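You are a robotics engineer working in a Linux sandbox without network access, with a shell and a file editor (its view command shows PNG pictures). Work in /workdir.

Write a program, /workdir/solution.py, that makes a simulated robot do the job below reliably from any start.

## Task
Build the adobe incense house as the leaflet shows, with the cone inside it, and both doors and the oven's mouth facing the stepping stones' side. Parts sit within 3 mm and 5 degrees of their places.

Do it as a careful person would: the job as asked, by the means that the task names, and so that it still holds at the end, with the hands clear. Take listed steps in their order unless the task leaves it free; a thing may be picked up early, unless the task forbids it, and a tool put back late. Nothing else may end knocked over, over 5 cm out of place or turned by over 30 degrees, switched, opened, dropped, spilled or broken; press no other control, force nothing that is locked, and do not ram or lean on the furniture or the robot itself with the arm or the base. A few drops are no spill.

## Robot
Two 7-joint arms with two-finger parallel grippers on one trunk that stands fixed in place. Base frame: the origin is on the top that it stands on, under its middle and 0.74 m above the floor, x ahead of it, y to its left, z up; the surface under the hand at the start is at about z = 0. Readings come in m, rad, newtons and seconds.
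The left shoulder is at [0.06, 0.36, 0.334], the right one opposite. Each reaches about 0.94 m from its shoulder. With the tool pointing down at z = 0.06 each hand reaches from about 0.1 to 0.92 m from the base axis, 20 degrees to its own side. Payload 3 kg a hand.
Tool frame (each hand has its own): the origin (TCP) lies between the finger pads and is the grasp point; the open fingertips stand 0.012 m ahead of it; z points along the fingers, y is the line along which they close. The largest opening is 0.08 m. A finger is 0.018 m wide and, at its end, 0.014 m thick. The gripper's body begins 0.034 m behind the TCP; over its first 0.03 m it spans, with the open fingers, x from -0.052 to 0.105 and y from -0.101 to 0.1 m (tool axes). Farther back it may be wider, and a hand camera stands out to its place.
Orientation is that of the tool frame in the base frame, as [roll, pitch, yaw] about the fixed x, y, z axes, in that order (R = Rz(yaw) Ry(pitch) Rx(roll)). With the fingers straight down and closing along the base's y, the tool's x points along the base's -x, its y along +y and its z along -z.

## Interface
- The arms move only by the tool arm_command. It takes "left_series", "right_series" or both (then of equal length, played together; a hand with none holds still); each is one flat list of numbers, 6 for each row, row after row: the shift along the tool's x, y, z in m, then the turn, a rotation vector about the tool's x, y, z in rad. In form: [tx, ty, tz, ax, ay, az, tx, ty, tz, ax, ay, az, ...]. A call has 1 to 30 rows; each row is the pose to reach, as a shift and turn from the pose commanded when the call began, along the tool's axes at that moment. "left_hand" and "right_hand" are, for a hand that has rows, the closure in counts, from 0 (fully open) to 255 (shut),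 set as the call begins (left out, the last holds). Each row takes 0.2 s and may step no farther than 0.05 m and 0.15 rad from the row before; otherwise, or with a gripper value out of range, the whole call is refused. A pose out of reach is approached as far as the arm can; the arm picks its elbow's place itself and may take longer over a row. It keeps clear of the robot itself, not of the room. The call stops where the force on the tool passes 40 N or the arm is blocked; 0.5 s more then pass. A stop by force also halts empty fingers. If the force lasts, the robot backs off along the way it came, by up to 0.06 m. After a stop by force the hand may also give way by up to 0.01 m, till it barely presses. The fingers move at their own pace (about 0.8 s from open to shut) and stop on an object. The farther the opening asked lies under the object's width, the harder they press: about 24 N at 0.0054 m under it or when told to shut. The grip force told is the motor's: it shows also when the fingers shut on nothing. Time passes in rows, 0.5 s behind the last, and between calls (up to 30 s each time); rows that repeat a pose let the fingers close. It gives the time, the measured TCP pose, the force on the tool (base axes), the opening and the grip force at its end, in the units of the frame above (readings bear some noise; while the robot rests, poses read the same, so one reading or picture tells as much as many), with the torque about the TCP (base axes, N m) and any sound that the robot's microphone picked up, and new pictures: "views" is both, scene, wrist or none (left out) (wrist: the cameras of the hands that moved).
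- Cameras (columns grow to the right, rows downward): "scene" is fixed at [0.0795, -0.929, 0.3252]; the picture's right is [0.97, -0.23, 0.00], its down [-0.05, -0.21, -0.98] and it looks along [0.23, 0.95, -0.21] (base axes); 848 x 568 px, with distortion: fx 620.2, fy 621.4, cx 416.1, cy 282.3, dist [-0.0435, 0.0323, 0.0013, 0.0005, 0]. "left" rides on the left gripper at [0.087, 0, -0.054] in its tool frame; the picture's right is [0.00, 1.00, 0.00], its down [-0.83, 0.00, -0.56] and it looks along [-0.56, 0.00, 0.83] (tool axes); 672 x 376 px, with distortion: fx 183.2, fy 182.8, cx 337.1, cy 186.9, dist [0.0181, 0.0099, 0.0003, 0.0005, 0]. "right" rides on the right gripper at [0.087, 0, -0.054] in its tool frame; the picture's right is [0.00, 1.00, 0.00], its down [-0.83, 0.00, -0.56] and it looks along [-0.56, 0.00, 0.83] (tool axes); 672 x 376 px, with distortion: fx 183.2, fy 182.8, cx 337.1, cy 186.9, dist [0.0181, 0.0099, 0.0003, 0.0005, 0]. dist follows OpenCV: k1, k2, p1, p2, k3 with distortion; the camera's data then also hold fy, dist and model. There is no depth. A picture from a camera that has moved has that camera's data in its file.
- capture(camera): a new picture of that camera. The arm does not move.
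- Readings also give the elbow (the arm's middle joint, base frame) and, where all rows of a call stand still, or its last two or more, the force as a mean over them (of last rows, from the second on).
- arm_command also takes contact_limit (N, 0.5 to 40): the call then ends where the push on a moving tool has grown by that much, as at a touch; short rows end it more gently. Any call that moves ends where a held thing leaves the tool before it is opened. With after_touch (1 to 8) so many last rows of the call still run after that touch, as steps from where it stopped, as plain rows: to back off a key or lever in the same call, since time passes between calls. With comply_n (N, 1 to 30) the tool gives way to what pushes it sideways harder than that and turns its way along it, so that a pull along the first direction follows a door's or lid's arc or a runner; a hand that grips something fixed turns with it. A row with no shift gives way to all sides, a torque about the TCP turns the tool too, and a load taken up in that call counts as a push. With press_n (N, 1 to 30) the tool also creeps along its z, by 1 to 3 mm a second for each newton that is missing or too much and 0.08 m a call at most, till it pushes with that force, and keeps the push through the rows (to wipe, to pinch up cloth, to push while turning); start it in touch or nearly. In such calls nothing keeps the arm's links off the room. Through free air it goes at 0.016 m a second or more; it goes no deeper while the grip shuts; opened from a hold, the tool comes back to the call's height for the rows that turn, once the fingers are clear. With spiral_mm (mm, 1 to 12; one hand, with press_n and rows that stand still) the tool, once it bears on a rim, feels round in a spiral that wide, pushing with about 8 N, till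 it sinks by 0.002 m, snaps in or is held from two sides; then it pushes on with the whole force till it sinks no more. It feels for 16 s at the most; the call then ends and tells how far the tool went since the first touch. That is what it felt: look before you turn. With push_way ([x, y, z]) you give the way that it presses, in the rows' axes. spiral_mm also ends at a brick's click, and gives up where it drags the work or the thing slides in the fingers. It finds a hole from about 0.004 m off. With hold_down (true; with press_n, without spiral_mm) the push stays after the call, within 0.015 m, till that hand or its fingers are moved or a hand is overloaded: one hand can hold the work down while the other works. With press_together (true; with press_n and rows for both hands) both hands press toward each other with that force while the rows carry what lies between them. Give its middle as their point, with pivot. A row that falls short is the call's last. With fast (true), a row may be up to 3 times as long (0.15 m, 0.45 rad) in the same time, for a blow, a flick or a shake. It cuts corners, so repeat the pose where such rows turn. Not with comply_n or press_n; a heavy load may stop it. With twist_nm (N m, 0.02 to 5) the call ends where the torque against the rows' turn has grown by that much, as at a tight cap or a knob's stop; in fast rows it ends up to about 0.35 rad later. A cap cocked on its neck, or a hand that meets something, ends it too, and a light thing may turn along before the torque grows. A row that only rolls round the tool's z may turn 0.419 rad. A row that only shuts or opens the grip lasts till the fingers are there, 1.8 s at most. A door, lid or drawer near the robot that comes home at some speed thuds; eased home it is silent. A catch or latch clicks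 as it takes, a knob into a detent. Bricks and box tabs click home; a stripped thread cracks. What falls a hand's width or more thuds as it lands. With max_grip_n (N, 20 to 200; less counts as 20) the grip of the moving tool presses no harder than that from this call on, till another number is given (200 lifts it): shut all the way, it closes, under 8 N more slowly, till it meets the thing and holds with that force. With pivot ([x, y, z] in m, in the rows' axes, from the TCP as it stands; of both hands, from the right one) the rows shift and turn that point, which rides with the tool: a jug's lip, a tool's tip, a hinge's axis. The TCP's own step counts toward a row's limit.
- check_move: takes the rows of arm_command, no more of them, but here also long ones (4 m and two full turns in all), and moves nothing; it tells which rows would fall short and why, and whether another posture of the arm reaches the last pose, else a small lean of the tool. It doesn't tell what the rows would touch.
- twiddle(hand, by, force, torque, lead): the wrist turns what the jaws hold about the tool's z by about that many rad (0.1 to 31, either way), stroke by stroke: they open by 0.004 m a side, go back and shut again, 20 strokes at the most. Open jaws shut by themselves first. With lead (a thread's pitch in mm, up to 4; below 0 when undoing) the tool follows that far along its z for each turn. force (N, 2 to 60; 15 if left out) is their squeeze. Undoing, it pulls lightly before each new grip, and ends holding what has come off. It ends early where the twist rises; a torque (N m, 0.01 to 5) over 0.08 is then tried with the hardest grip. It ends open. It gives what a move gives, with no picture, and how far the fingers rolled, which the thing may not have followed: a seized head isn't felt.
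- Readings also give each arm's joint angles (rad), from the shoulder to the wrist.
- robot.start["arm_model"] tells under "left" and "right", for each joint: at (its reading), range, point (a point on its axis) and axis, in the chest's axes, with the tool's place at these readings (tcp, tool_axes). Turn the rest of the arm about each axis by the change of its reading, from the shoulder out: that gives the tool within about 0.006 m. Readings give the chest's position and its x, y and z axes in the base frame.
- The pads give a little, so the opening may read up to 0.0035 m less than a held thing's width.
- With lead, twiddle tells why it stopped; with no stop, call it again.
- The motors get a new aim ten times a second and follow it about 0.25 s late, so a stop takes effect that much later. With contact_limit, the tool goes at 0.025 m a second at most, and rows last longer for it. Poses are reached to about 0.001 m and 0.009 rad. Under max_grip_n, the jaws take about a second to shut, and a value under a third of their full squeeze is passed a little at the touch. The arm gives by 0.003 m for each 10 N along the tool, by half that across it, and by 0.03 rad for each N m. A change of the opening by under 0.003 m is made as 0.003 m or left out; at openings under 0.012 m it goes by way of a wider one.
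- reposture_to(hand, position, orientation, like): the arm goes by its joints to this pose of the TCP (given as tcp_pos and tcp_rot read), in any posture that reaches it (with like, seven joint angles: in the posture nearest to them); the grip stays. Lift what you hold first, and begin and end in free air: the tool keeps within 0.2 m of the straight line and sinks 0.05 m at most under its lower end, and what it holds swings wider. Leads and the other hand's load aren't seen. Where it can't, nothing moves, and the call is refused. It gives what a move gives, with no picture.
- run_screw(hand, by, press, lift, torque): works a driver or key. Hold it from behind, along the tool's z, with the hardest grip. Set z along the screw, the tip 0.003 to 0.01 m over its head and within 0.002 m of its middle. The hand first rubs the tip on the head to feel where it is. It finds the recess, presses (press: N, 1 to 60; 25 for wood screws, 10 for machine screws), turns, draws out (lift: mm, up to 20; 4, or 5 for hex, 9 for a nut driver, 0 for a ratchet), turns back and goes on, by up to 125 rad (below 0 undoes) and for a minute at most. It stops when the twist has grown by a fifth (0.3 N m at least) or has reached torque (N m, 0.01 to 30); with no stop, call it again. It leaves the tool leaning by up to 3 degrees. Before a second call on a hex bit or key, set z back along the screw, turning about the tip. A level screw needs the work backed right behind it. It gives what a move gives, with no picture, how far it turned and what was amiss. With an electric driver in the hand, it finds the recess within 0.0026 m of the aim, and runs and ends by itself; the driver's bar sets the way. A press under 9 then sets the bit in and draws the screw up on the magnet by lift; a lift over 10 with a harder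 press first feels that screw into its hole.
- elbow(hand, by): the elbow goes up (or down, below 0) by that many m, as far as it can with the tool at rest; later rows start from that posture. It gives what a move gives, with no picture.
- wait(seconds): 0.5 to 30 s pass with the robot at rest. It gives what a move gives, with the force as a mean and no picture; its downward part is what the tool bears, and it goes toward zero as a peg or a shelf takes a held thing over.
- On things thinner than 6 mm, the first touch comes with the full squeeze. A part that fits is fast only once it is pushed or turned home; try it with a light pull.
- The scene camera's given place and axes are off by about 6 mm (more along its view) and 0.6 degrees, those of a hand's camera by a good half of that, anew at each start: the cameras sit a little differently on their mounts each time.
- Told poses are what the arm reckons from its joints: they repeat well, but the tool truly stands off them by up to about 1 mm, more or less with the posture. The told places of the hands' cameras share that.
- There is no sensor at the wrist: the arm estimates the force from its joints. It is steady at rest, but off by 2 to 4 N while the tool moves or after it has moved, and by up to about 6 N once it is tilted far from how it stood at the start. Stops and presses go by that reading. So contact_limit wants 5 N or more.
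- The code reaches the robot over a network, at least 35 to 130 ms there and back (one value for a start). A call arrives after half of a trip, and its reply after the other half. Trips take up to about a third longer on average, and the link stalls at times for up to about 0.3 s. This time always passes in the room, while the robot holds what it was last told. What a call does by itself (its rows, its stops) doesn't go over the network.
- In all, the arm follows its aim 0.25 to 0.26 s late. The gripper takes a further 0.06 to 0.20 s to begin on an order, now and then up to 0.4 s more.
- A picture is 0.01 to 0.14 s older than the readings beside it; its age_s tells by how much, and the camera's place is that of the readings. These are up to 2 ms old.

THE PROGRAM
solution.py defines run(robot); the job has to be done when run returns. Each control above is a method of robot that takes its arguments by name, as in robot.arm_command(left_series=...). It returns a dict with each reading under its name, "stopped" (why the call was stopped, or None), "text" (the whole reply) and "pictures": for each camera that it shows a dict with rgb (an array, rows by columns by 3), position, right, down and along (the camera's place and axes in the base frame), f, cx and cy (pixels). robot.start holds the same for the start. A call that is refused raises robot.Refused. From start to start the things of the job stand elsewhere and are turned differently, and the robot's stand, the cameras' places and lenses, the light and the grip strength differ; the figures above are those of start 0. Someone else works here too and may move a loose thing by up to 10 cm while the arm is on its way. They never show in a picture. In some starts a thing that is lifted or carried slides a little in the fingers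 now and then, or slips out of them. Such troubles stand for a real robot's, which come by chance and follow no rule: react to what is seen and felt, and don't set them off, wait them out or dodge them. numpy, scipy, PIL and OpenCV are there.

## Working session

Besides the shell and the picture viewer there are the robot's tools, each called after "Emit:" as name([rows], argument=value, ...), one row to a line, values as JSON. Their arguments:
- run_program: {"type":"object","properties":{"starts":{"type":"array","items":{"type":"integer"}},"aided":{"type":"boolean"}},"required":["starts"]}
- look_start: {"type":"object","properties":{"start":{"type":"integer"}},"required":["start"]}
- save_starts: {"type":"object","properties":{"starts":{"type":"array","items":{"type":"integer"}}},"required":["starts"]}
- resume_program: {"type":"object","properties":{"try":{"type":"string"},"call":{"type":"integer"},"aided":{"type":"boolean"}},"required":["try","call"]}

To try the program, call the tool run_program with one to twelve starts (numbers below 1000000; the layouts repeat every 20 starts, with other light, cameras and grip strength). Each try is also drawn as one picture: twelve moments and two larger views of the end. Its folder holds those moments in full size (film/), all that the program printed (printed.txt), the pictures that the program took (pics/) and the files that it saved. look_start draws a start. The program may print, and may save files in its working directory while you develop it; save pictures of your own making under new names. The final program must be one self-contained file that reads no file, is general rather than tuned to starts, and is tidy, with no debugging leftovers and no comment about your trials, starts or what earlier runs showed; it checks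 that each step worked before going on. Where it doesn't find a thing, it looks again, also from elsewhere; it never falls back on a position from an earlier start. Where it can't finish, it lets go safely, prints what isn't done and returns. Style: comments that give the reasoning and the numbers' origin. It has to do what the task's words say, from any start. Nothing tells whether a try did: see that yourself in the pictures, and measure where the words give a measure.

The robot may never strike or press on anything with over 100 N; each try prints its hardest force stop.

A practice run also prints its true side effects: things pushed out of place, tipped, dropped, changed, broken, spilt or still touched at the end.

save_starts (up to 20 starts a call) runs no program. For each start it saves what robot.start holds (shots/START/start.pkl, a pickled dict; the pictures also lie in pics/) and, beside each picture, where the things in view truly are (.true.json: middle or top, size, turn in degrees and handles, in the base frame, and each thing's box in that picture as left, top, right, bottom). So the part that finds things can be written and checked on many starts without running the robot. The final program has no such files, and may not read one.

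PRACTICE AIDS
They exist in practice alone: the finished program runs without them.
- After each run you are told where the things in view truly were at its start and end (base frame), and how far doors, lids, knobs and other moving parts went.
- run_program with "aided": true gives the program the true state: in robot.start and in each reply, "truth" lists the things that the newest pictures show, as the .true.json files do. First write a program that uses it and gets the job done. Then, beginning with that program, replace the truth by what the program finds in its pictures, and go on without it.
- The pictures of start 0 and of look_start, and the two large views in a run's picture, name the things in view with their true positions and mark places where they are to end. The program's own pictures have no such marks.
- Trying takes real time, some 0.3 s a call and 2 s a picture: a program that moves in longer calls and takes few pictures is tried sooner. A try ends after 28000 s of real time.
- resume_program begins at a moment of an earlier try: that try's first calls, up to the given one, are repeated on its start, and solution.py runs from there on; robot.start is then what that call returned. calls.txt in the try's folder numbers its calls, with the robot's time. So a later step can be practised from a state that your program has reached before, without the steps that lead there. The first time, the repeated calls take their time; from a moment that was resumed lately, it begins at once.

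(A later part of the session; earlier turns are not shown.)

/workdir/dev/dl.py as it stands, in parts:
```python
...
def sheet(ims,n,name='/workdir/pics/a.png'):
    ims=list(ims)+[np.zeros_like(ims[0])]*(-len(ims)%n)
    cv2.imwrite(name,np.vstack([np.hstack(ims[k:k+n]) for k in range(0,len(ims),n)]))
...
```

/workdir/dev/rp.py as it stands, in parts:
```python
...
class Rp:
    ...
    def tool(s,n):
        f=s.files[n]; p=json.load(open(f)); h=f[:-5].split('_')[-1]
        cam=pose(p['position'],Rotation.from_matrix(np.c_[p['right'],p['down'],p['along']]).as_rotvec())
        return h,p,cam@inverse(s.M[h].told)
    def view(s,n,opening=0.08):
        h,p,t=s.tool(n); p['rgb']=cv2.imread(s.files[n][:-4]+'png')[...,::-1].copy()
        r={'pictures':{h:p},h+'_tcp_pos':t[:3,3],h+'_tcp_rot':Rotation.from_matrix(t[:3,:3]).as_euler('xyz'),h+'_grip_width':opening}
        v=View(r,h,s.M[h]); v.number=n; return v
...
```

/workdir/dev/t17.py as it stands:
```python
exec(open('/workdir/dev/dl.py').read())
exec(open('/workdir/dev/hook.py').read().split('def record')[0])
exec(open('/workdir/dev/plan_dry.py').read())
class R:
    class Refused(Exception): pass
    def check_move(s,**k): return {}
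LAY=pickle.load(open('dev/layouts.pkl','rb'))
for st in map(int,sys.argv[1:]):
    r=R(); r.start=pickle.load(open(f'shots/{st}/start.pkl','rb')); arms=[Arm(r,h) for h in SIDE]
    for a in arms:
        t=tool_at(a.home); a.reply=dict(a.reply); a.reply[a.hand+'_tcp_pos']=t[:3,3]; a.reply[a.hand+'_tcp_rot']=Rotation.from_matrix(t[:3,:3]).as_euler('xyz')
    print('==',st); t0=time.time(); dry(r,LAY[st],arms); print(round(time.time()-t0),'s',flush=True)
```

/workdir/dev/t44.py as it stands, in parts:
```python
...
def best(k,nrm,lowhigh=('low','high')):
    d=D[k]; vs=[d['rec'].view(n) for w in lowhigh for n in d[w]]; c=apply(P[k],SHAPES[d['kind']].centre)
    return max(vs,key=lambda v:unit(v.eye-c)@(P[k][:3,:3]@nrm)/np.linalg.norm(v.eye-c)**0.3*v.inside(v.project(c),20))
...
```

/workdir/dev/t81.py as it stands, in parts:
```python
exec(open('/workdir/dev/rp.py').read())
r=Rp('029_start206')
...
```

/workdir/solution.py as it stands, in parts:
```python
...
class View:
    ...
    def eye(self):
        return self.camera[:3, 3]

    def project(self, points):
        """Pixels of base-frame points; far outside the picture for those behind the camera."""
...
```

View /workdir/runs/031_start210/film.png

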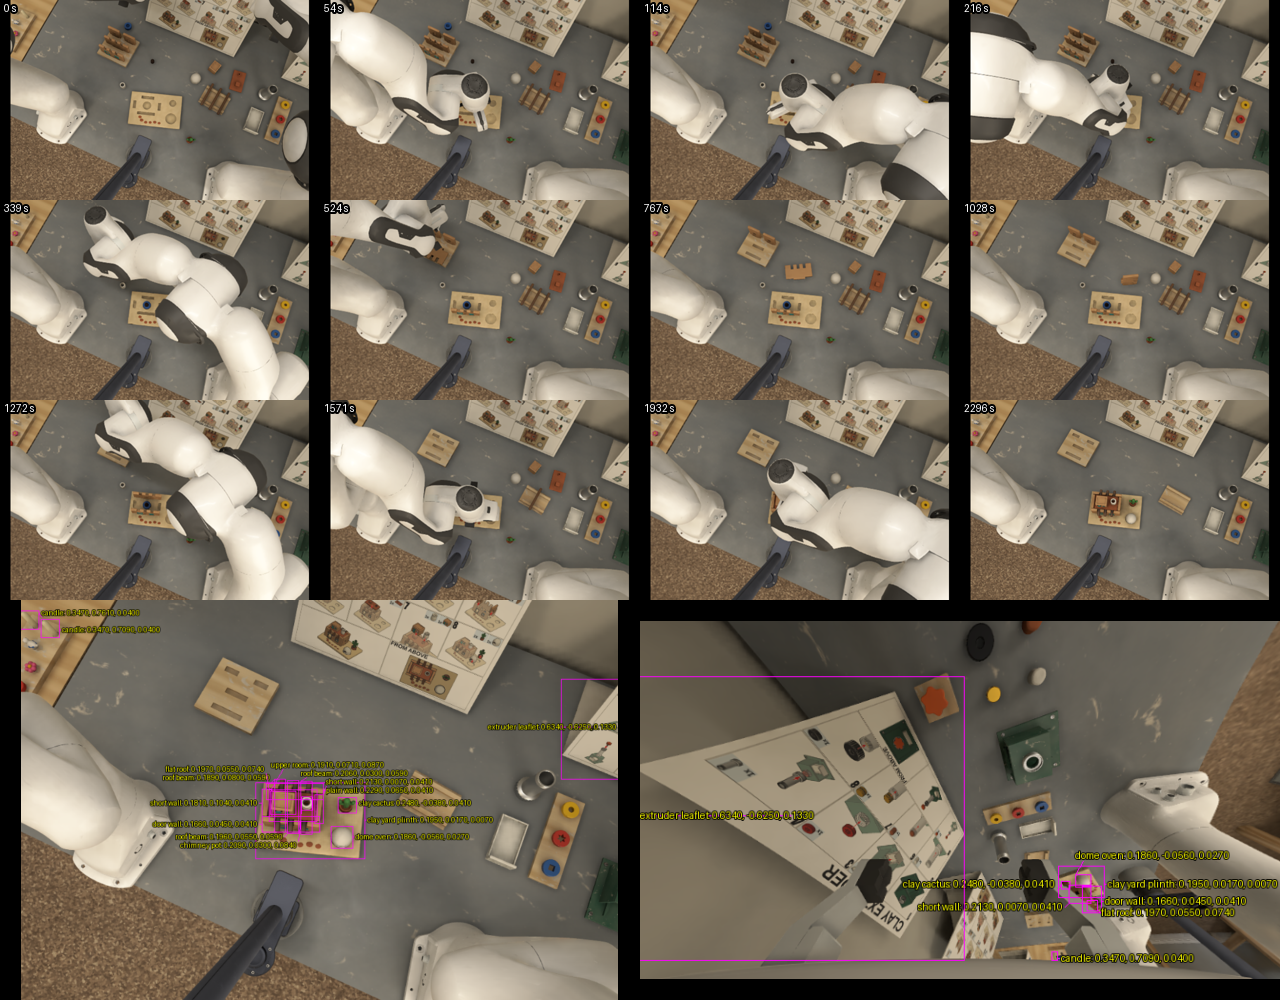

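```bash
cd /workdir; export OMP_NUM_THREADS=1; cat > dev/t90.py <<'E'
exec(open('/workdir/dev/rp.py').read())
RUNS={'030_start222':((.225,-.0945),(.359,-.305)),'030_start226':((.3295,.073),(.433,-.206)),'030_start208':((.237,-.0155),(.449,-.169)),'030_start209':((.264,-.047),(.434,-.166)),
'031_start210':((.197,.055),(.448,-.251)),'031_start211':((.229,-.0555),(.448,-.183)),'031_start212':((.32,-.05),(.425,-.375)),'031_start213':((.2945,-.049),(.445,-.4)),
'031_start214':((.266,.049),(.408,-.014)),'031_start215':((.2797,.04),(.3,-.177)),'031_start217':((.316,-.064),(.495,-.364)),'031_start219':((.309,.056),(.43,-.099))}
ims=[]
for run,(h,roof) in RUNS.items():
    r=Rp(run); T={n:r.tool(n)[2][:3,3] for n in sorted(r.files)}
    k=min(n for n,t in T.items() if np.linalg.norm(t[:2]-roof)<0.03 and t[2]<0.04)
    near=[n for n,t in T.items() if n<k and np.linalg.norm(t[:2]-h)<0.07 and t[2]>0.09][-14:]
    c=np.r_[h,0.03]; best=None
    for n in near:
        v=r.view(n); s=np.linalg.norm((v.eye-c)[:2])/(v.eye[2]-c[2])
        if best is None or s<best[0]: best=(s,n,v)
    _,n,v=best; px=v.project(c[None])[0]
    im=cv2.getRectSubPix(v.rgb[...,::-1].copy(),(130,110),tuple(map(float,px))); im=cv2.resize(im,None,fx=3,fy=3,interpolation=cv2.INTER_CUBIC)
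    im=np.clip(255*(im/255.)**0.55,0,255).astype('uint8'); cv2.putText(im,f'{run[4:]} #{n}',(5,15),0,0.5,(0,255,255),1); ims.append(im)
sheet(ims,4)
E
python3 dev/t90.py; cmp solution.py runs/031_start210/solution.py && echo same; grep -n -i -E "DEV|record\(|show\(|open\(|pickle|trial run|start [0-9]|earlier run|truth" solution.py | head; grep -n "print(" solution.py; sed -n 1,70p solution.py
```

```text
same
1152:            print(f"The {self.hand} arm's way cannot be checked: {refusal}")
1209:                print(f"The {self.hand} arm keeps its posture: {refusal}")
2670:            print(f"The {seat.name} sits too far off its place; setting it in anew.")
2709:            print(f"The {load.part.name} has slipped out of the fingers.")
2752:                print(f"Looking again: {trouble}.")
2768:                print(f"While clearing away: {trouble}.")
2776:        print(f"Giving up: {trouble}.")
2779:    print("Not done: " + ", ".join(missing) + "." if missing else "The house is built.")
"""Builds the adobe incense house.

The hands' cameras survey the table, and a model of each thing is found by its colours and then
fitted to the pictures' edges. For each step of the leaflet an arm, a grasp and a route are chosen
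that keep clear of all else. The part is measured again before it is gripped, followed in the fingers,
lowered into its seat by sight and touch, and checked there. Whatever does not go as planned ends in a
new survey; parts that have fallen are found and stood up, and those that sit badly are set in anew.
"""
import functools
import itertools

import cv2
import numpy as np
from scipy import fft, ndimage
from scipy.spatial import ConvexHull
from scipy.spatial.transform import Rotation

MM = 0.001
DEG = np.pi / 180
SIDE = {"left": 1, "right": -1}
X, Y, Z = np.eye(3)


# ----------------------------------------------------------------------------
# Poses (4 x 4 matrices, metres)
# ----------------------------------------------------------------------------

def pose(shift=(0, 0, 0), turn=(0, 0, 0)):
    matrix = np.eye(4)
    matrix[:3, :3] = Rotation.from_rotvec(np.array(turn, float)).as_matrix()
    matrix[:3, 3] = shift
    return matrix


def flat_pose(x, y, yaw=0.0, z=0.0):
    return pose((x, y, z), (0, 0, yaw))


def lifted(matrix, height):
    return pose((0, 0, height)) @ matrix


def inverse(matrix):
    return np.linalg.inv(matrix)


def apply(matrix, points):
    return np.asarray(points) @ matrix[:3, :3].T + matrix[:3, 3]


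def yaw_of(matrix):
    return np.arctan2(matrix[1, 0] - matrix[0, 1], matrix[0, 0] + matrix[1, 1])


def tilt_of(matrix):
    return np.arccos(np.clip(matrix[2, 2], -1, 1))


def wrap(angle, period=2 * np.pi):
    return (angle + period / 2) % period - period / 2


def unit(vectors):
    return vectors / (np.linalg.norm(vectors, axis=-1, keepdims=True) + 1e-12)


# ----------------------------------------------------------------------------
# Solids. Every shape is a union of convex pieces, which makes outlines, sight
# lines and clearances simple plane tests.
# ----------------------------------------------------------------------------
```

View /workdir/pics/a.png

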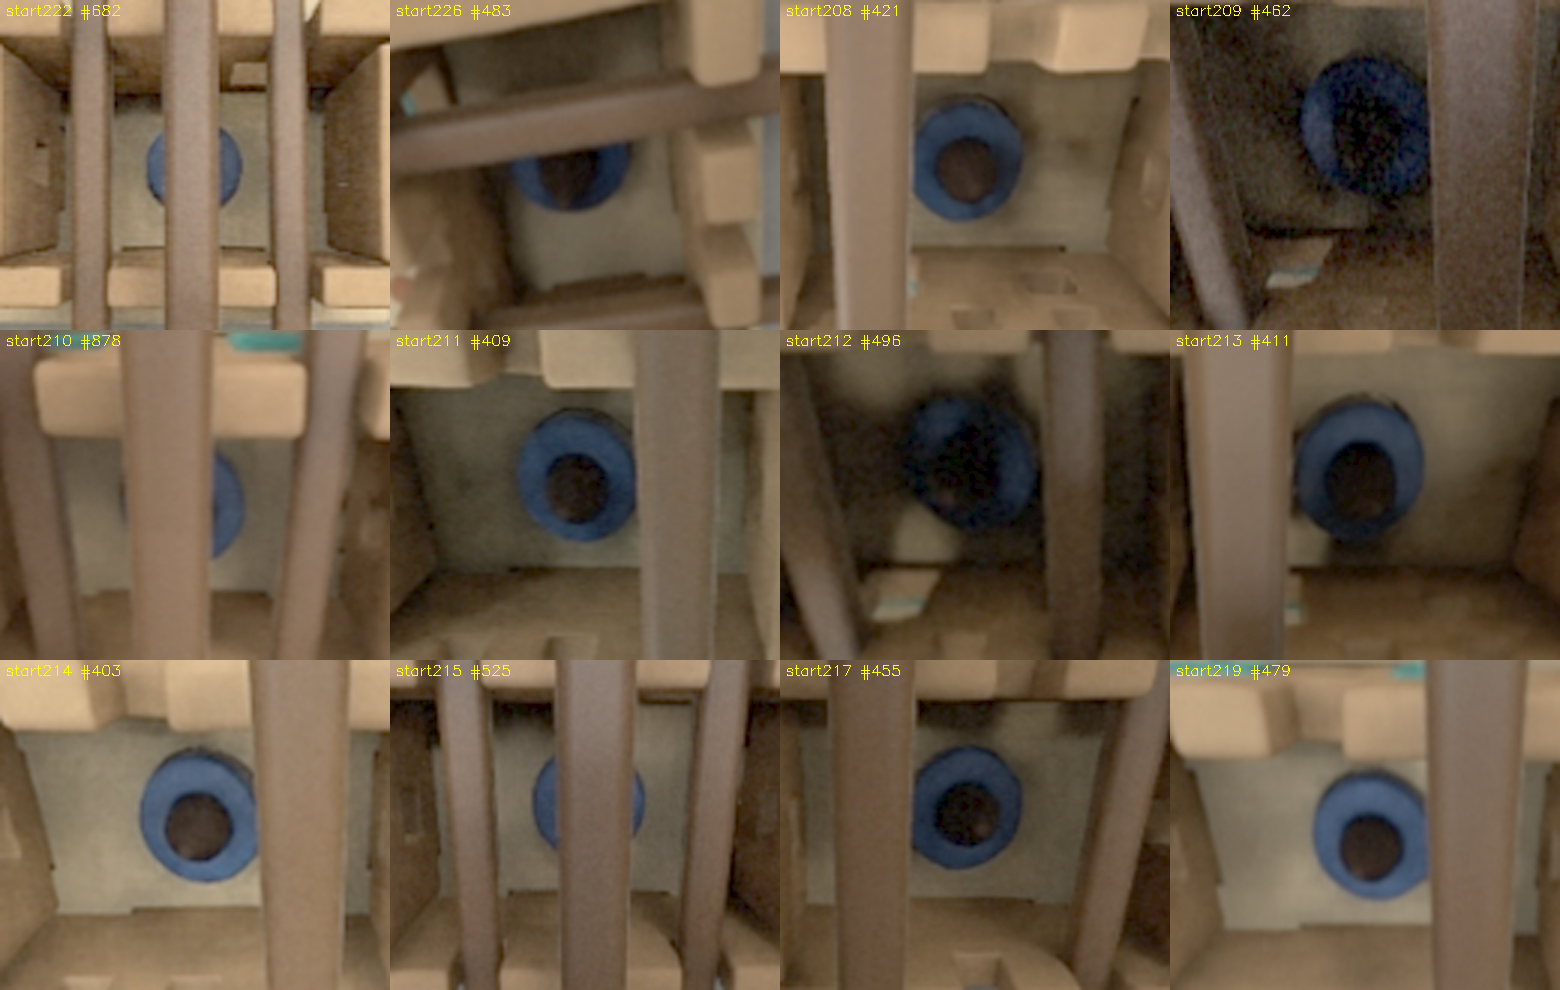

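```bash
cd /workdir; export OMP_NUM_THREADS=1; sed -e 's/^for run,(h,roof) in RUNS.items():/for run,(h,roof) in [(k,v) for k,v in RUNS.items() if k[-3:] in ("222","210","215")]:/' dev/t90.py | python3 -c "
import sys
s=sys.stdin.read(); a=s.index('    c=np.r_'); s=s[:a]+'''    c=np.r_[h,0.03]
    for n in near[-12::2]:
        v=r.view(n); px=v.project(c[None])[0]
        im=cv2.getRectSubPix(v.rgb[...,::-1].copy(),(130,110),tuple(map(float,px))); im=cv2.resize(im,None,fx=2,fy=2,interpolation=cv2.INTER_CUBIC)
        im=np.clip(255*(im/255.)**0.55,0,255).astype('uint8'); cv2.putText(im,f'{run[4:]} #{n}',(5,15),0,0.5,(0,255,255),1); ims.append(im)
sheet(ims,6)'''
exec(s)"; (timeout 200 python3 dev/t17.py 0 3 4 7 > /tmp/a.txt 2>&1 &) ; timeout 200 python3 dev/t17.py 5 16 18 > /tmp/b.txt 2>&1; sleep 25; grep -h -E "==|NO |missing| s$|Error" /tmp/a.txt /tmp/b.txt
```

```text
== 0
  NO DIRECT PLAN flat roof 0
49 s
== 3
45 s
== 4
39 s
== 5
38 s
== 16
49 s
== 18
51 s
```

View /workdir/pics/a.png

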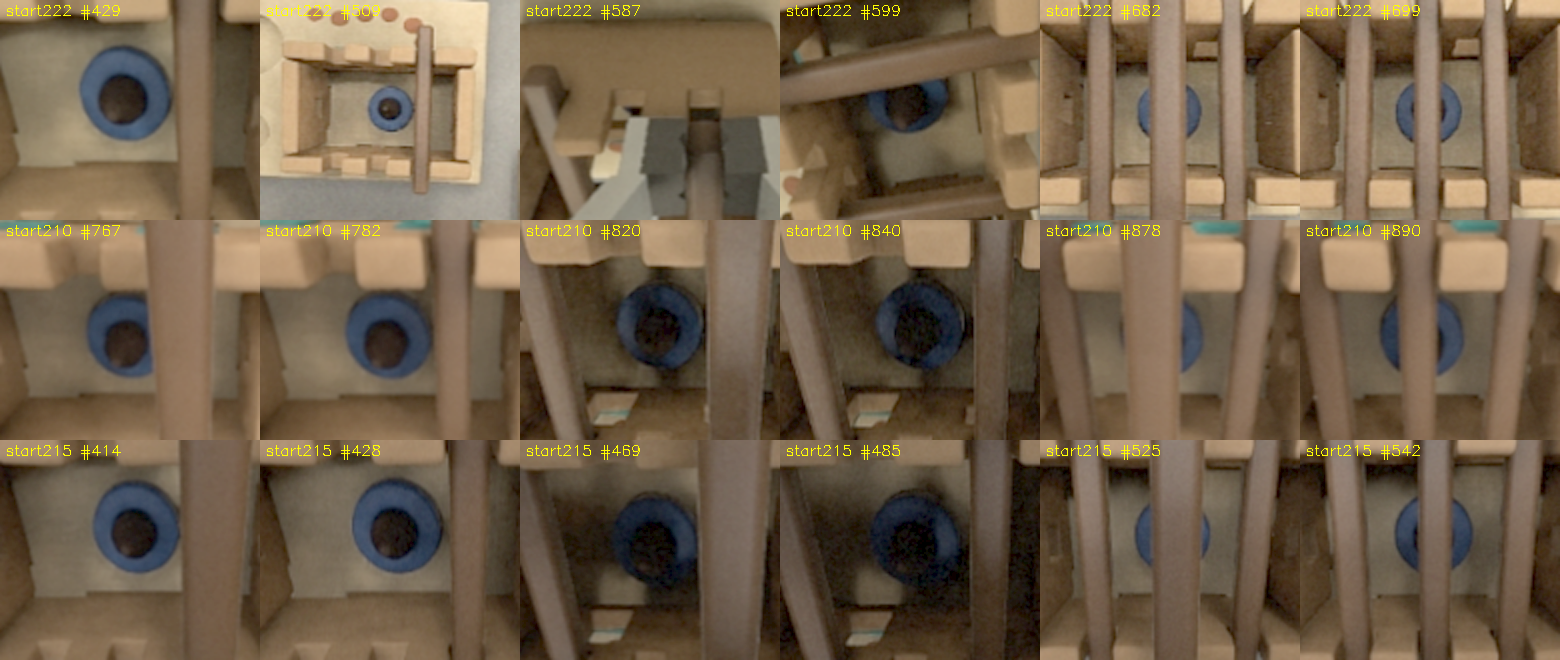

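```bash
cd /workdir; for d in runs/029_* runs/030_* runs/031_*; do echo $d $(tail -1 $d/calls.txt | cut -c1-40) $(stat -c %y $d/calls.txt | cut -c12-19) $(stat -c %y $d/pics/000_left.png | cut -c12-19); done; grep -h -E "==|NO |missing| s$|Error" /tmp/a.txt | tail -3
```

```text
runs/029_start200 922 1631.7 s reposture_to 00:00:00 00:00:00
runs/029_start201 891 1581.1 s reposture_to 00:00:00 00:00:00
runs/029_start202 1284 2332.6 s reposture_to 00:00:00 00:00:00
runs/029_start203 1019 1777.8 s reposture_to 00:00:00 00:00:00
runs/029_start204 969 1653.7 s reposture_to 00:00:00 00:00:00
runs/029_start205 1070 2202.1 s reposture_to 00:00:00 00:00:00
runs/029_start206 814 1350.9 s reposture_to 00:00:00 00:00:00
runs/029_start207 776 1313.7 s reposture_to 00:00:00 00:00:00
runs/030_start208 924 1643.6 s reposture_to 00:00:00 00:00:00
runs/030_start209 806 1385.0 s reposture_to 00:00:00 00:00:00
runs/030_start222 1107 1921.8 s reposture_to 00:00:00 00:00:00
runs/030_start226 815 1327.7 s reposture_to 00:00:00 00:00:00
runs/031_start210 1152 2295.7 s reposture_to 00:00:00 00:00:00
runs/031_start211 883 1699.5 s reposture_to 00:00:00 00:00:00
runs/031_start212 838 1475.9 s reposture_to 00:00:00 00:00:00
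runs/031_start213 845 1538.3 s reposture_to 00:00:00 00:00:00
runs/031_start214 898 1653.3 s reposture_to 00:00:00 00:00:00
runs/031_start215 944 1695.3 s reposture_to 00:00:00 00:00:00
runs/031_start217 788 1378.5 s reposture_to 00:00:00 00:00:00
runs/031_start219 1009 1808.5 s reposture_to 00:00:00 00:00:00
39 s
== 7
37 s
```

Emit:
run_program(starts=[220,221,223,224,225,227,216,218])

```text
start 220: the program ran to its end; ended at 1737 s after 917 calls; force stops 0; side effects: none; picture: runs/032_start220/film.png
truly, at the start (base frame, m): clay yard plinth middle [0.269, -0.019, 0.007], turned -92.0 degrees; door wall middle [0.305, 0.186, 0.042], turned -81.0 degrees; plain wall middle [0.348, 0.193, 0.042], turned -81.0 degrees; short wall middle [0.385, 0.236, 0.042], turned -81.0 degrees; short wall middle [0.397, 0.165, 0.042], turned -81.0 degrees; roof beam middle [0.235, -0.244, 0.019], turned 3.0 degrees; roof beam middle [0.237, -0.282, 0.019], turned 3.0 degrees; roof beam middle [0.239, -0.32, 0.019], turned 3.0 degrees; flat roof middle [0.502, -0.318, 0.011], turned -152.0 degrees; upper room middle [0.136, -0.136, 0.016], turned 35.0 degrees; incense cone middle [0.479, 0.198, 0.016], turned 120.0 degrees; dome oven middle [0.392, -0.131, 0.02], turned -114.0 degrees; clay cactus middle [0.411, 0.053, 0.034], turned 150.0 degrees; adobe house leaflet middle [0.581, -0.042, 0.133], turned -87.0 degrees; slotted drying block middle [0.348, 0.193, 0.008], turned -81.0 degrees; extruder barrel middle [0.385, -0.42, 0.05], turned -90.0 degrees
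truly, at the end (base frame, m): clay yard plinth middle [0.269, -0.019, 0.007], turned -92.0 degrees; door wall middle [0.251, 0.017, 0.041], turned -92.0 degrees; plain wall middle [0.317, 0.015, 0.041], turned -92.0 degrees; short wall middle [0.283, -0.035, 0.041], turned -2.0 degrees; short wall middle [0.286, 0.068, 0.041], turned -2.0 degrees; roof beam middle [0.285, 0.042, 0.059], turned -1.0 degrees; roof beam middle [0.283, -0.01, 0.059], turned -3.0 degrees; roof beam middle [0.283, 0.016, 0.059], turned -2.0 degrees; flat roof middle [0.284, 0.016, 0.074], turned -92.0 degrees; upper room middle [0.284, 0.034, 0.087], turned -92.0 degrees; chimney pot middle [0.288, -0.011, 0.084], turned 38.0 degrees; incense holder middle [0.285, 0.016, 0.015], turned 49.0 degrees; dome oven middle [0.237, -0.084, 0.027], turned -92.0 degrees; clay cactus middle [0.301, -0.088, 0.041], turned -91.0 degrees; extruder leaflet middle [0.584, -0.675, 0.133], turned -90.0 degrees; screw block middle [0.41, -0.845, 0.018], turned -90.0 degrees
The house is built.

start 221: the program ran to its end; ended at 1575 s after 858 calls; force stops 0; side effects: none; picture: runs/032_start221/film.png
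truly, at the start (base frame, m): clay yard plinth middle [0.277, 0.029, 0.007], turned 31.0 degrees; door wall middle [0.361, 0.235, 0.042], turned -90.0 degrees; plain wall middle [0.405, 0.235, 0.042], turned -90.0 degrees; short wall middle [0.449, 0.271, 0.042], turned -90.0 degrees; short wall middle [0.449, 0.199, 0.042], turned -90.0 degrees; roof beam middle [0.174, -0.149, 0.019], turned 30.0 degrees; roof beam middle [0.193, -0.182, 0.019], turned 30.0 degrees; roof beam middle [0.213, -0.215, 0.019], turned 30.0 degrees; flat roof middle [0.515, -0.305, 0.011], turned -92.0 degrees; upper room middle [0.417, 0.375, 0.016], turned 34.0 degrees; chimney pot middle [0.371, -0.157, 0.013], turned 161.0 degrees; incense holder middle [0.244, 0.258, 0.008], turned -85.0 degrees; incense cone middle [0.256, 0.187, 0.016], turned -19.0 degrees; dome oven middle [0.445, -0.168, 0.02], turned -54.0 degrees; clay cactus middle [0.312, -0.208, 0.034], turned 108.0 degrees; adobe house leaflet middle [0.639, 0.032, 0.133], turned -91.0 degrees
truly, at the end (base frame, m): clay yard plinth middle [0.277, 0.029, 0.007], turned 31.0 degrees; door wall middle [0.255, -0.006, 0.041], turned 31.0 degrees; plain wall middle [0.221, 0.05, 0.041], turned -149.0 degrees; short wall middle [0.281, 0.049, 0.041], turned -59.0 degrees; short wall middle [0.195, -0.004, 0.041], turned -58.0 degrees; roof beam middle [0.216, 0.008, 0.059], turned 121.0 degrees; roof beam middle [0.238, 0.022, 0.059], turned 122.0 degrees; roof beam middle [0.26, 0.037, 0.059], turned 121.0 degrees; flat roof middle [0.239, 0.022, 0.074], turned 32.0 degrees; upper room middle [0.223, 0.012, 0.087], turned 32.0 degrees; chimney pot middle [0.259, 0.04, 0.084], turned 160.0 degrees; dome oven middle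 [0.349, 0.037, 0.027], turned 30.0 degrees; clay cactus middle [0.317, 0.093, 0.041], turned 30.0 degrees; extruder leaflet middle [0.634, -0.625, 0.133], turned -90.0 degrees; screw block middle [0.46, -0.795, 0.018], turned -90.0 degrees; drilled painting block middle [0.275, 0.735, 0.009], turned -90.0 degrees
The house is built.

start 223: the program ran to its end; ended at 1518 s after 810 calls; force stops 0; side effects: none; picture: runs/032_start223/film.png
truly, at the start (base frame, m): clay yard plinth middle [0.214, -0.023, 0.007], turned 86.0 degrees; door wall middle [0.383, 0.113, 0.042], turned -118.0 degrees; plain wall middle [0.422, 0.093, 0.042], turned -118.0 degrees; short wall middle [0.477, 0.104, 0.042], turned -118.0 degrees; short wall middle [0.444, 0.04, 0.042], turned -118.0 degrees; roof beam middle [0.226, -0.22, 0.019], turned -2.0 degrees; roof beam middle [0.225, -0.258, 0.019], turned -2.0 degrees; roof beam middle [0.224, -0.296, 0.019], turned -2.0 degrees; flat roof middle [0.368, -0.269, 0.011], turned 122.0 degrees; upper room middle [0.356, -0.062, 0.016], turned 116.0 degrees; chimney pot middle [0.241, 0.176, 0.013], turned -112.0 degrees; incense holder middle [0.125, 0.151, 0.008], turned -124.0 degrees; incense cone middle [0.312, 0.276, 0.016], turned -41.0 degrees; dome oven middle [0.475, -0.065, 0.02], turned -42.0 degrees; clay cactus middle [0.406, -0.161, 0.034], turned 39.0 degrees; adobe house leaflet middle [0.635, -0.114, 0.133], turned -89.0 degrees
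truly, at the end (base frame, m): clay yard plinth middle [0.214, -0.023, 0.007], turned 86.0 degrees; door wall middle [0.23, -0.061, 0.041], turned 86.0 degrees; plain wall middle [0.164, -0.056, 0.041], turned -94.0 degrees; short wall middle [0.201, -0.006, 0.041], turned 176.0 degrees; short wall middle [0.193, -0.108, 0.041], turned 176.0 degrees; roof beam middle [0.195, -0.084, 0.059], turned -5.0 degrees; roof beam middle [0.198, -0.032, 0.059], turned -3.0 degrees; roof beam middle [0.197, -0.058, 0.059], turned -4.0 degrees; flat roof middle [0.197, -0.058, 0.074], turned 86.0 degrees; upper room middle [0.195, -0.075, 0.087], turned 86.0 degrees; chimney pot middle [0.194, -0.03, 0.084], turned -115.0 degrees; dome oven middle [0.248, 0.042, 0.027], turned 87.0 degrees; clay cactus middle [0.184, 0.048, 0.041], turned 86.0 degrees; extruder leaflet middle [0.634, -0.725, 0.133], turned -90.0 degrees; candle middle [0.347, 0.661, 0.04], turned -90.0 degrees; candle middle [0.347, 0.609, 0.04], turned -90.0 degrees
The house is built.

start 224: the program ran to its end; ended at 1936 s after 1081 calls; force stops 0; side effects: none; picture: runs/032_start224/film.png
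truly, at the start (base frame, m): clay yard plinth middle [0.2, 0.029, 0.007], turned -97.0 degrees; door wall middle [0.336, 0.168, 0.042], turned -88.0 degrees; plain wall middle [0.38, 0.17, 0.042], turned -88.0 degrees; short wall middle [0.423, 0.207, 0.042], turned -88.0 degrees; short wall middle [0.425, 0.135, 0.042], turned -88.0 degrees; roof beam middle [0.171, -0.177, 0.019], turned -16.0 degrees; roof beam middle [0.161, -0.213, 0.019], turned -16.0 degrees; roof beam middle [0.15, -0.249, 0.019], turned -16.0 degrees; flat roof middle [0.367, 0.016, 0.011], turned -31.0 degrees; upper room middle [0.176, 0.192, 0.016], turned -132.0 degrees; chimney pot middle [0.118, 0.187, 0.013], turned 157.0 degrees; incense holder middle [0.329, -0.068, 0.008], turned 160.0 degrees; incense cone middle [0.429, 0.349, 0.016], turned 47.0 degrees; dome oven middle [0.356, -0.271, 0.02], turned 92.0 degrees; clay cactus middle [0.344, -0.166, 0.034], turned -8.0 degrees; adobe house leaflet middle [0.589, -0.004, 0.133], turned -90.0 degrees
truly, at the end (base frame, m): clay yard plinth middle [0.2, 0.029, 0.007], turned -97.0 degrees; door wall middle [0.185, 0.068, 0.041], turned -97.0 degrees; plain wall middle [0.251, 0.06, 0.041], turned -97.0 degrees; short wall middle [0.212, 0.012, 0.041], turned 173.0 degrees; short wall middle [0.224, 0.114, 0.041], turned -6.0 degrees; roof beam middle [0.22, 0.09, 0.059], turned -6.0 degrees; roof beam middle [0.214, 0.038, 0.059], turned -8.0 degrees; roof beam middle [0.217, 0.064, 0.059], turned -7.0 degrees; flat roof middle [0.218, 0.063, 0.074], turned -97.0 degrees; upper room middle [0.22, 0.081, 0.087], turned -97.0 degrees; chimney pot middle [0.218, 0.036, 0.084], turned 149.0 degrees; dome oven middle [0.162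, -0.033, 0.027], turned -98.0 degrees; clay cactus middle [0.225, -0.043, 0.041], turned -98.0 degrees; extruder leaflet middle [0.584, -0.625, 0.133], turned -90.0 degrees; screw block middle [0.41, -0.795, 0.018], turned -90.0 degrees; drilled painting block middle [0.225, 0.735, 0.009], turned -90.0 degrees
Looking again: the chimney is not where it was seen.
Looking again: the plinth is not where it was seen.
Looking again: the board is not where it was seen.
The house is built.

start 225: the program ran to its end; ended at 1597 s after 890 calls; force stops 0; side effects: none; picture: runs/032_start225/film.png
truly, at the start (base frame, m): clay yard plinth middle [0.294, -0.002, 0.007], turned -92.0 degrees; door wall middle [0.247, 0.264, 0.042], turned -86.0 degrees; plain wall middle [0.291, 0.268, 0.042], turned -86.0 degrees; short wall middle [0.332, 0.307, 0.042], turned -86.0 degrees; short wall middle [0.337, 0.235, 0.042], turned -86.0 degrees; roof beam middle [0.265, -0.145, 0.019], turned 2.0 degrees; roof beam middle [0.267, -0.183, 0.019], turned 2.0 degrees; roof beam middle [0.268, -0.221, 0.019], turned 2.0 degrees; flat roof middle [0.456, -0.203, 0.011], turned 101.0 degrees; upper room middle [0.407, 0.22, 0.016], turned -83.0 degrees; chimney pot middle [0.448, -0.032, 0.013], turned -1.0 degrees; incense holder middle [0.142, 0.112, 0.008], turned -7.0 degrees; incense cone middle [0.513, 0.291, 0.016], turned -75.0 degrees; dome oven middle [0.413, 0.039, 0.02], turned -19.0 degrees; clay cactus middle [0.32, -0.273, 0.034], turned 10.0 degrees; adobe house leaflet middle [0.632, -0.008, 0.133], turned -92.0 degrees
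truly, at the end (base frame, m): clay yard plinth middle [0.294, -0.002, 0.007], turned -92.0 degrees; door wall middle [0.277, 0.034, 0.041], turned -92.0 degrees; plain wall middle [0.342, 0.031, 0.041], turned -92.0 degrees; short wall middle [0.308, -0.018, 0.041], turned -2.0 degrees; short wall middle [0.312, 0.084, 0.041], turned -3.0 degrees; roof beam middle [0.31, 0.032, 0.059], turned -2.0 degrees; roof beam middle [0.308, 0.006, 0.059], turned -2.0 degrees; roof beam middle [0.311, 0.059, 0.059], turned -2.0 degrees; flat roof middle [0.31, 0.032, 0.074], turned -93.0 degrees; upper room middle [0.31, 0.05, 0.087], turned -92.0 degrees; chimney pot middle [0.312, 0.005, 0.084], turned 4.0 degrees; incense holder middle [0.309, 0.033, 0.015], turned -11.0 degrees; dome oven middle [0.261, -0.067, 0.027], turned -93.0 degrees; clay cactus middle [0.325, -0.072, 0.041], turned -93.0 degrees; candle middle [0.347, 0.709, 0.04], turned -90.0 degrees; extruder leaflet middle [0.634, -0.625, 0.133], turned -90.0 degrees
Looking again: the right arm stopped: stopped in row 6 (right hand): the held thing left the tool; the commanded pose is now the measured one.
The roof has slipped out of the fingers.
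The house is built.

start 227: the program ran to its end; ended at 1444 s after 783 calls; force stops 0; side effects: none; picture: runs/032_start227/film.png
truly, at the start (base frame, m): clay yard plinth middle [0.207, -0.045, 0.007], turned -6.0 degrees; door wall middle [0.301, 0.184, 0.042], turned -68.0 degrees; plain wall middle [0.342, 0.2, 0.042], turned -68.0 degrees; short wall middle [0.369, 0.25, 0.042], turned -68.0 degrees; short wall middle [0.396, 0.184, 0.042], turned -68.0 degrees; roof beam middle [0.174, -0.17, 0.019], turned 0.0 degrees; roof beam middle [0.174, -0.208, 0.019], turned 0.0 degrees; roof beam middle [0.174, -0.246, 0.019], turned 0.0 degrees; flat roof middle [0.416, -0.327, 0.011], turned 75.0 degrees; upper room middle [0.422, -0.225, 0.016], turned -27.0 degrees; chimney pot middle [0.363, -0.063, 0.013], turned -46.0 degrees; incense holder middle [0.141, 0.079, 0.008], turned 27.0 degrees; incense cone middle [0.341, 0.056, 0.016], turned -175.0 degrees; dome oven middle [0.362, -0.146, 0.02], turned -168.0 degrees; clay cactus middle [0.392, 0.035, 0.034], turned -14.0 degrees; adobe house leaflet middle [0.634, -0.08, 0.133], turned -90.0 degrees
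truly, at the end (base frame, m): clay yard plinth middle [0.207, -0.045, 0.007], turned -6.0 degrees; door wall middle [0.17, -0.06, 0.041], turned -6.0 degrees; plain wall middle [0.176, 0.006, 0.041], turned -6.0 degrees; short wall middle [0.224, -0.032, 0.041], turned -96.0 degrees; short wall middle [0.122, -0.022, 0.041], turned -95.0 degrees; roof beam middle [0.173, -0.027, 0.059], turned 84.0 degrees; roof beam middle [0.147, -0.024, 0.059], turned -95.0 degrees; roof beam middle [0.199, -0.03, 0.059], turned -97.0 degrees; flat roof middle [0.172, -0.027, 0.074], turned -5.0 degrees; upper room middle [0.154, -0.025, 0.087], turned -5.0 degrees; chimney pot middle [0.199, -0.026, 0.084], turned -55.0 degrees; dome oven middle [0.269, -0.082, 0.027], turned -6.0 degrees; clay cactus middle [0.278, -0.018, 0.041], turned -5.0 degrees; extruder leaflet middle [0.634, -0.725, 0.133], turned -90.0 degrees; candle middle [0.347, 0.661, 0.04], turned -90.0 degrees; candle middle [0.347, 0.609, 0.04], turned -90.0 degrees
The house is built.

start 216: the program ran to its end; ended at 1428 s after 778 calls; force stops 0; side effects: none; picture: runs/032_start216/film.png
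truly, at the start (base frame, m): clay yard plinth middle [0.247, -0.026, 0.007], turned -1.0 degrees; door wall middle [0.388, 0.279, 0.042], turned -121.0 degrees; plain wall middle [0.426, 0.256, 0.042], turned -121.0 degrees; short wall middle [0.482, 0.264, 0.042], turned -121.0 degrees; short wall middle [0.445, 0.202, 0.042], turned -121.0 degrees; roof beam middle [0.287, -0.173, 0.019], turned -19.0 degrees; roof beam middle [0.275, -0.209, 0.019], turned -19.0 degrees; roof beam middle [0.262, -0.244, 0.019], turned -19.0 degrees; flat roof middle [0.414, -0.215, 0.011], turned -22.0 degrees; upper room middle [0.281, 0.244, 0.016], turned -57.0 degrees; chimney pot middle [0.486, 0.009, 0.013], turned 98.0 degrees; incense holder middle [0.499, -0.069, 0.008], turned -22.0 degrees; incense cone middle [0.269, 0.144, 0.016], turned 69.0 degrees; dome oven middle [0.393, 0.107, 0.02], turned -67.0 degrees; clay cactus middle [0.409, -0.048, 0.034], turned -159.0 degrees; adobe house leaflet middle [0.639, 0.019, 0.133], turned -91.0 degrees
truly, at the end (base frame, m): clay yard plinth middle [0.247, -0.026, 0.007], turned -1.0 degrees; door wall middle [0.21, -0.044, 0.041], turned -1.0 degrees; plain wall middle [0.211, 0.022, 0.041], turned 179.0 degrees; short wall middle [0.262, -0.012, 0.041], turned -91.0 degrees; short wall middle [0.16, -0.01, 0.041], turned -91.0 degrees; roof beam middle [0.237, -0.011, 0.059], turned 89.0 degrees; flat roof middle [0.211, -0.011, 0.074], turned -1.0 degrees; chimney pot middle [0.238, -0.008, 0.084], turned 97.0 degrees; dome oven middle [0.313, -0.057, 0.027], turned -1.0 degrees; clay cactus middle [0.315, 0.008, 0.041], turned -2.0 degrees; candle middle [0.347, 0.709, 0.04], turned -90.0 degrees; candle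 middle [0.347, 0.761, 0.04], turned -90.0 degrees; extruder leaflet middle [0.634, -0.625, 0.133], turned -90.0 degrees; screw block middle [0.46, -0.795, 0.018], turned -90.0 degrees; drilled painting block middle [0.275, 0.735, 0.009], turned -90.0 degrees; candlestick foot middle [0.295, 0.9, 0.015], turned -90.0 degrees
The house is built.

start 218: the program ran to its end; ended at 1446 s after 792 calls; force stops 0; side effects: none; picture: runs/032_start218/film.png
truly, at the start (base frame, m): clay yard plinth middle [0.225, -0.057, 0.007], turned 74.0 degrees; door wall middle [0.365, 0.146, 0.042], turned -53.0 degrees; plain wall middle [0.4, 0.172, 0.042], turned -53.0 degrees; short wall middle [0.414, 0.227, 0.042], turned -53.0 degrees; short wall middle [0.457, 0.17, 0.042], turned -53.0 degrees; roof beam middle [0.283, -0.27, 0.019], turned 34.0 degrees; roof beam middle [0.304, -0.302, 0.019], turned 34.0 degrees; roof beam middle [0.326, -0.333, 0.019], turned 34.0 degrees; flat roof middle [0.461, -0.21, 0.011], turned 64.0 degrees; upper room middle [0.439, -0.104, 0.016], turned 46.0 degrees; chimney pot middle [0.25, 0.094, 0.013], turned -68.0 degrees; incense holder middle [0.369, -0.078, 0.008], turned -104.0 degrees; incense cone middle [0.259, 0.179, 0.016], turned -13.0 degrees; dome oven middle [0.46, -0.015, 0.02], turned -82.0 degrees; clay cactus middle [0.441, -0.326, 0.034], turned 35.0 degrees; adobe house leaflet middle [0.641, -0.023, 0.133], turned -90.0 degrees
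truly, at the end (base frame, m): clay yard plinth middle [0.225, -0.057, 0.007], turned 74.0 degrees; door wall middle [0.233, -0.096, 0.041], turned 74.0 degrees; plain wall middle [0.17, -0.079, 0.041], turned -105.0 degrees; short wall middle [0.188, -0.137, 0.041], turned -16.0 degrees; short wall middle [0.216, -0.039, 0.041], turned -15.0 degrees; roof beam middle [0.195, -0.113, 0.059], turned -16.0 degrees; roof beam middle [0.209, -0.062, 0.059], turned -16.0 degrees; roof beam middle [0.202, -0.088, 0.059], turned -15.0 degrees; flat roof middle [0.202, -0.087, 0.074], turned 75.0 degrees; upper room middle [0.197, -0.105, 0.087], turned 75.0 degrees; chimney pot middle [0.205, -0.06, 0.084], turned -67.0 degrees; incense holder middle [0.201, -0.087, 0.015], turned -114.0 degrees; dome oven middle [0.272, -0.001, 0.027], turned 74.0 degrees; clay cactus middle [0.21, 0.017, 0.041], turned 75.0 degrees; extruder leaflet middle [0.634, -0.725, 0.133], turned -90.0 degrees; candle middle [0.347, 0.661, 0.04], turned -90.0 degrees
The house is built.
```

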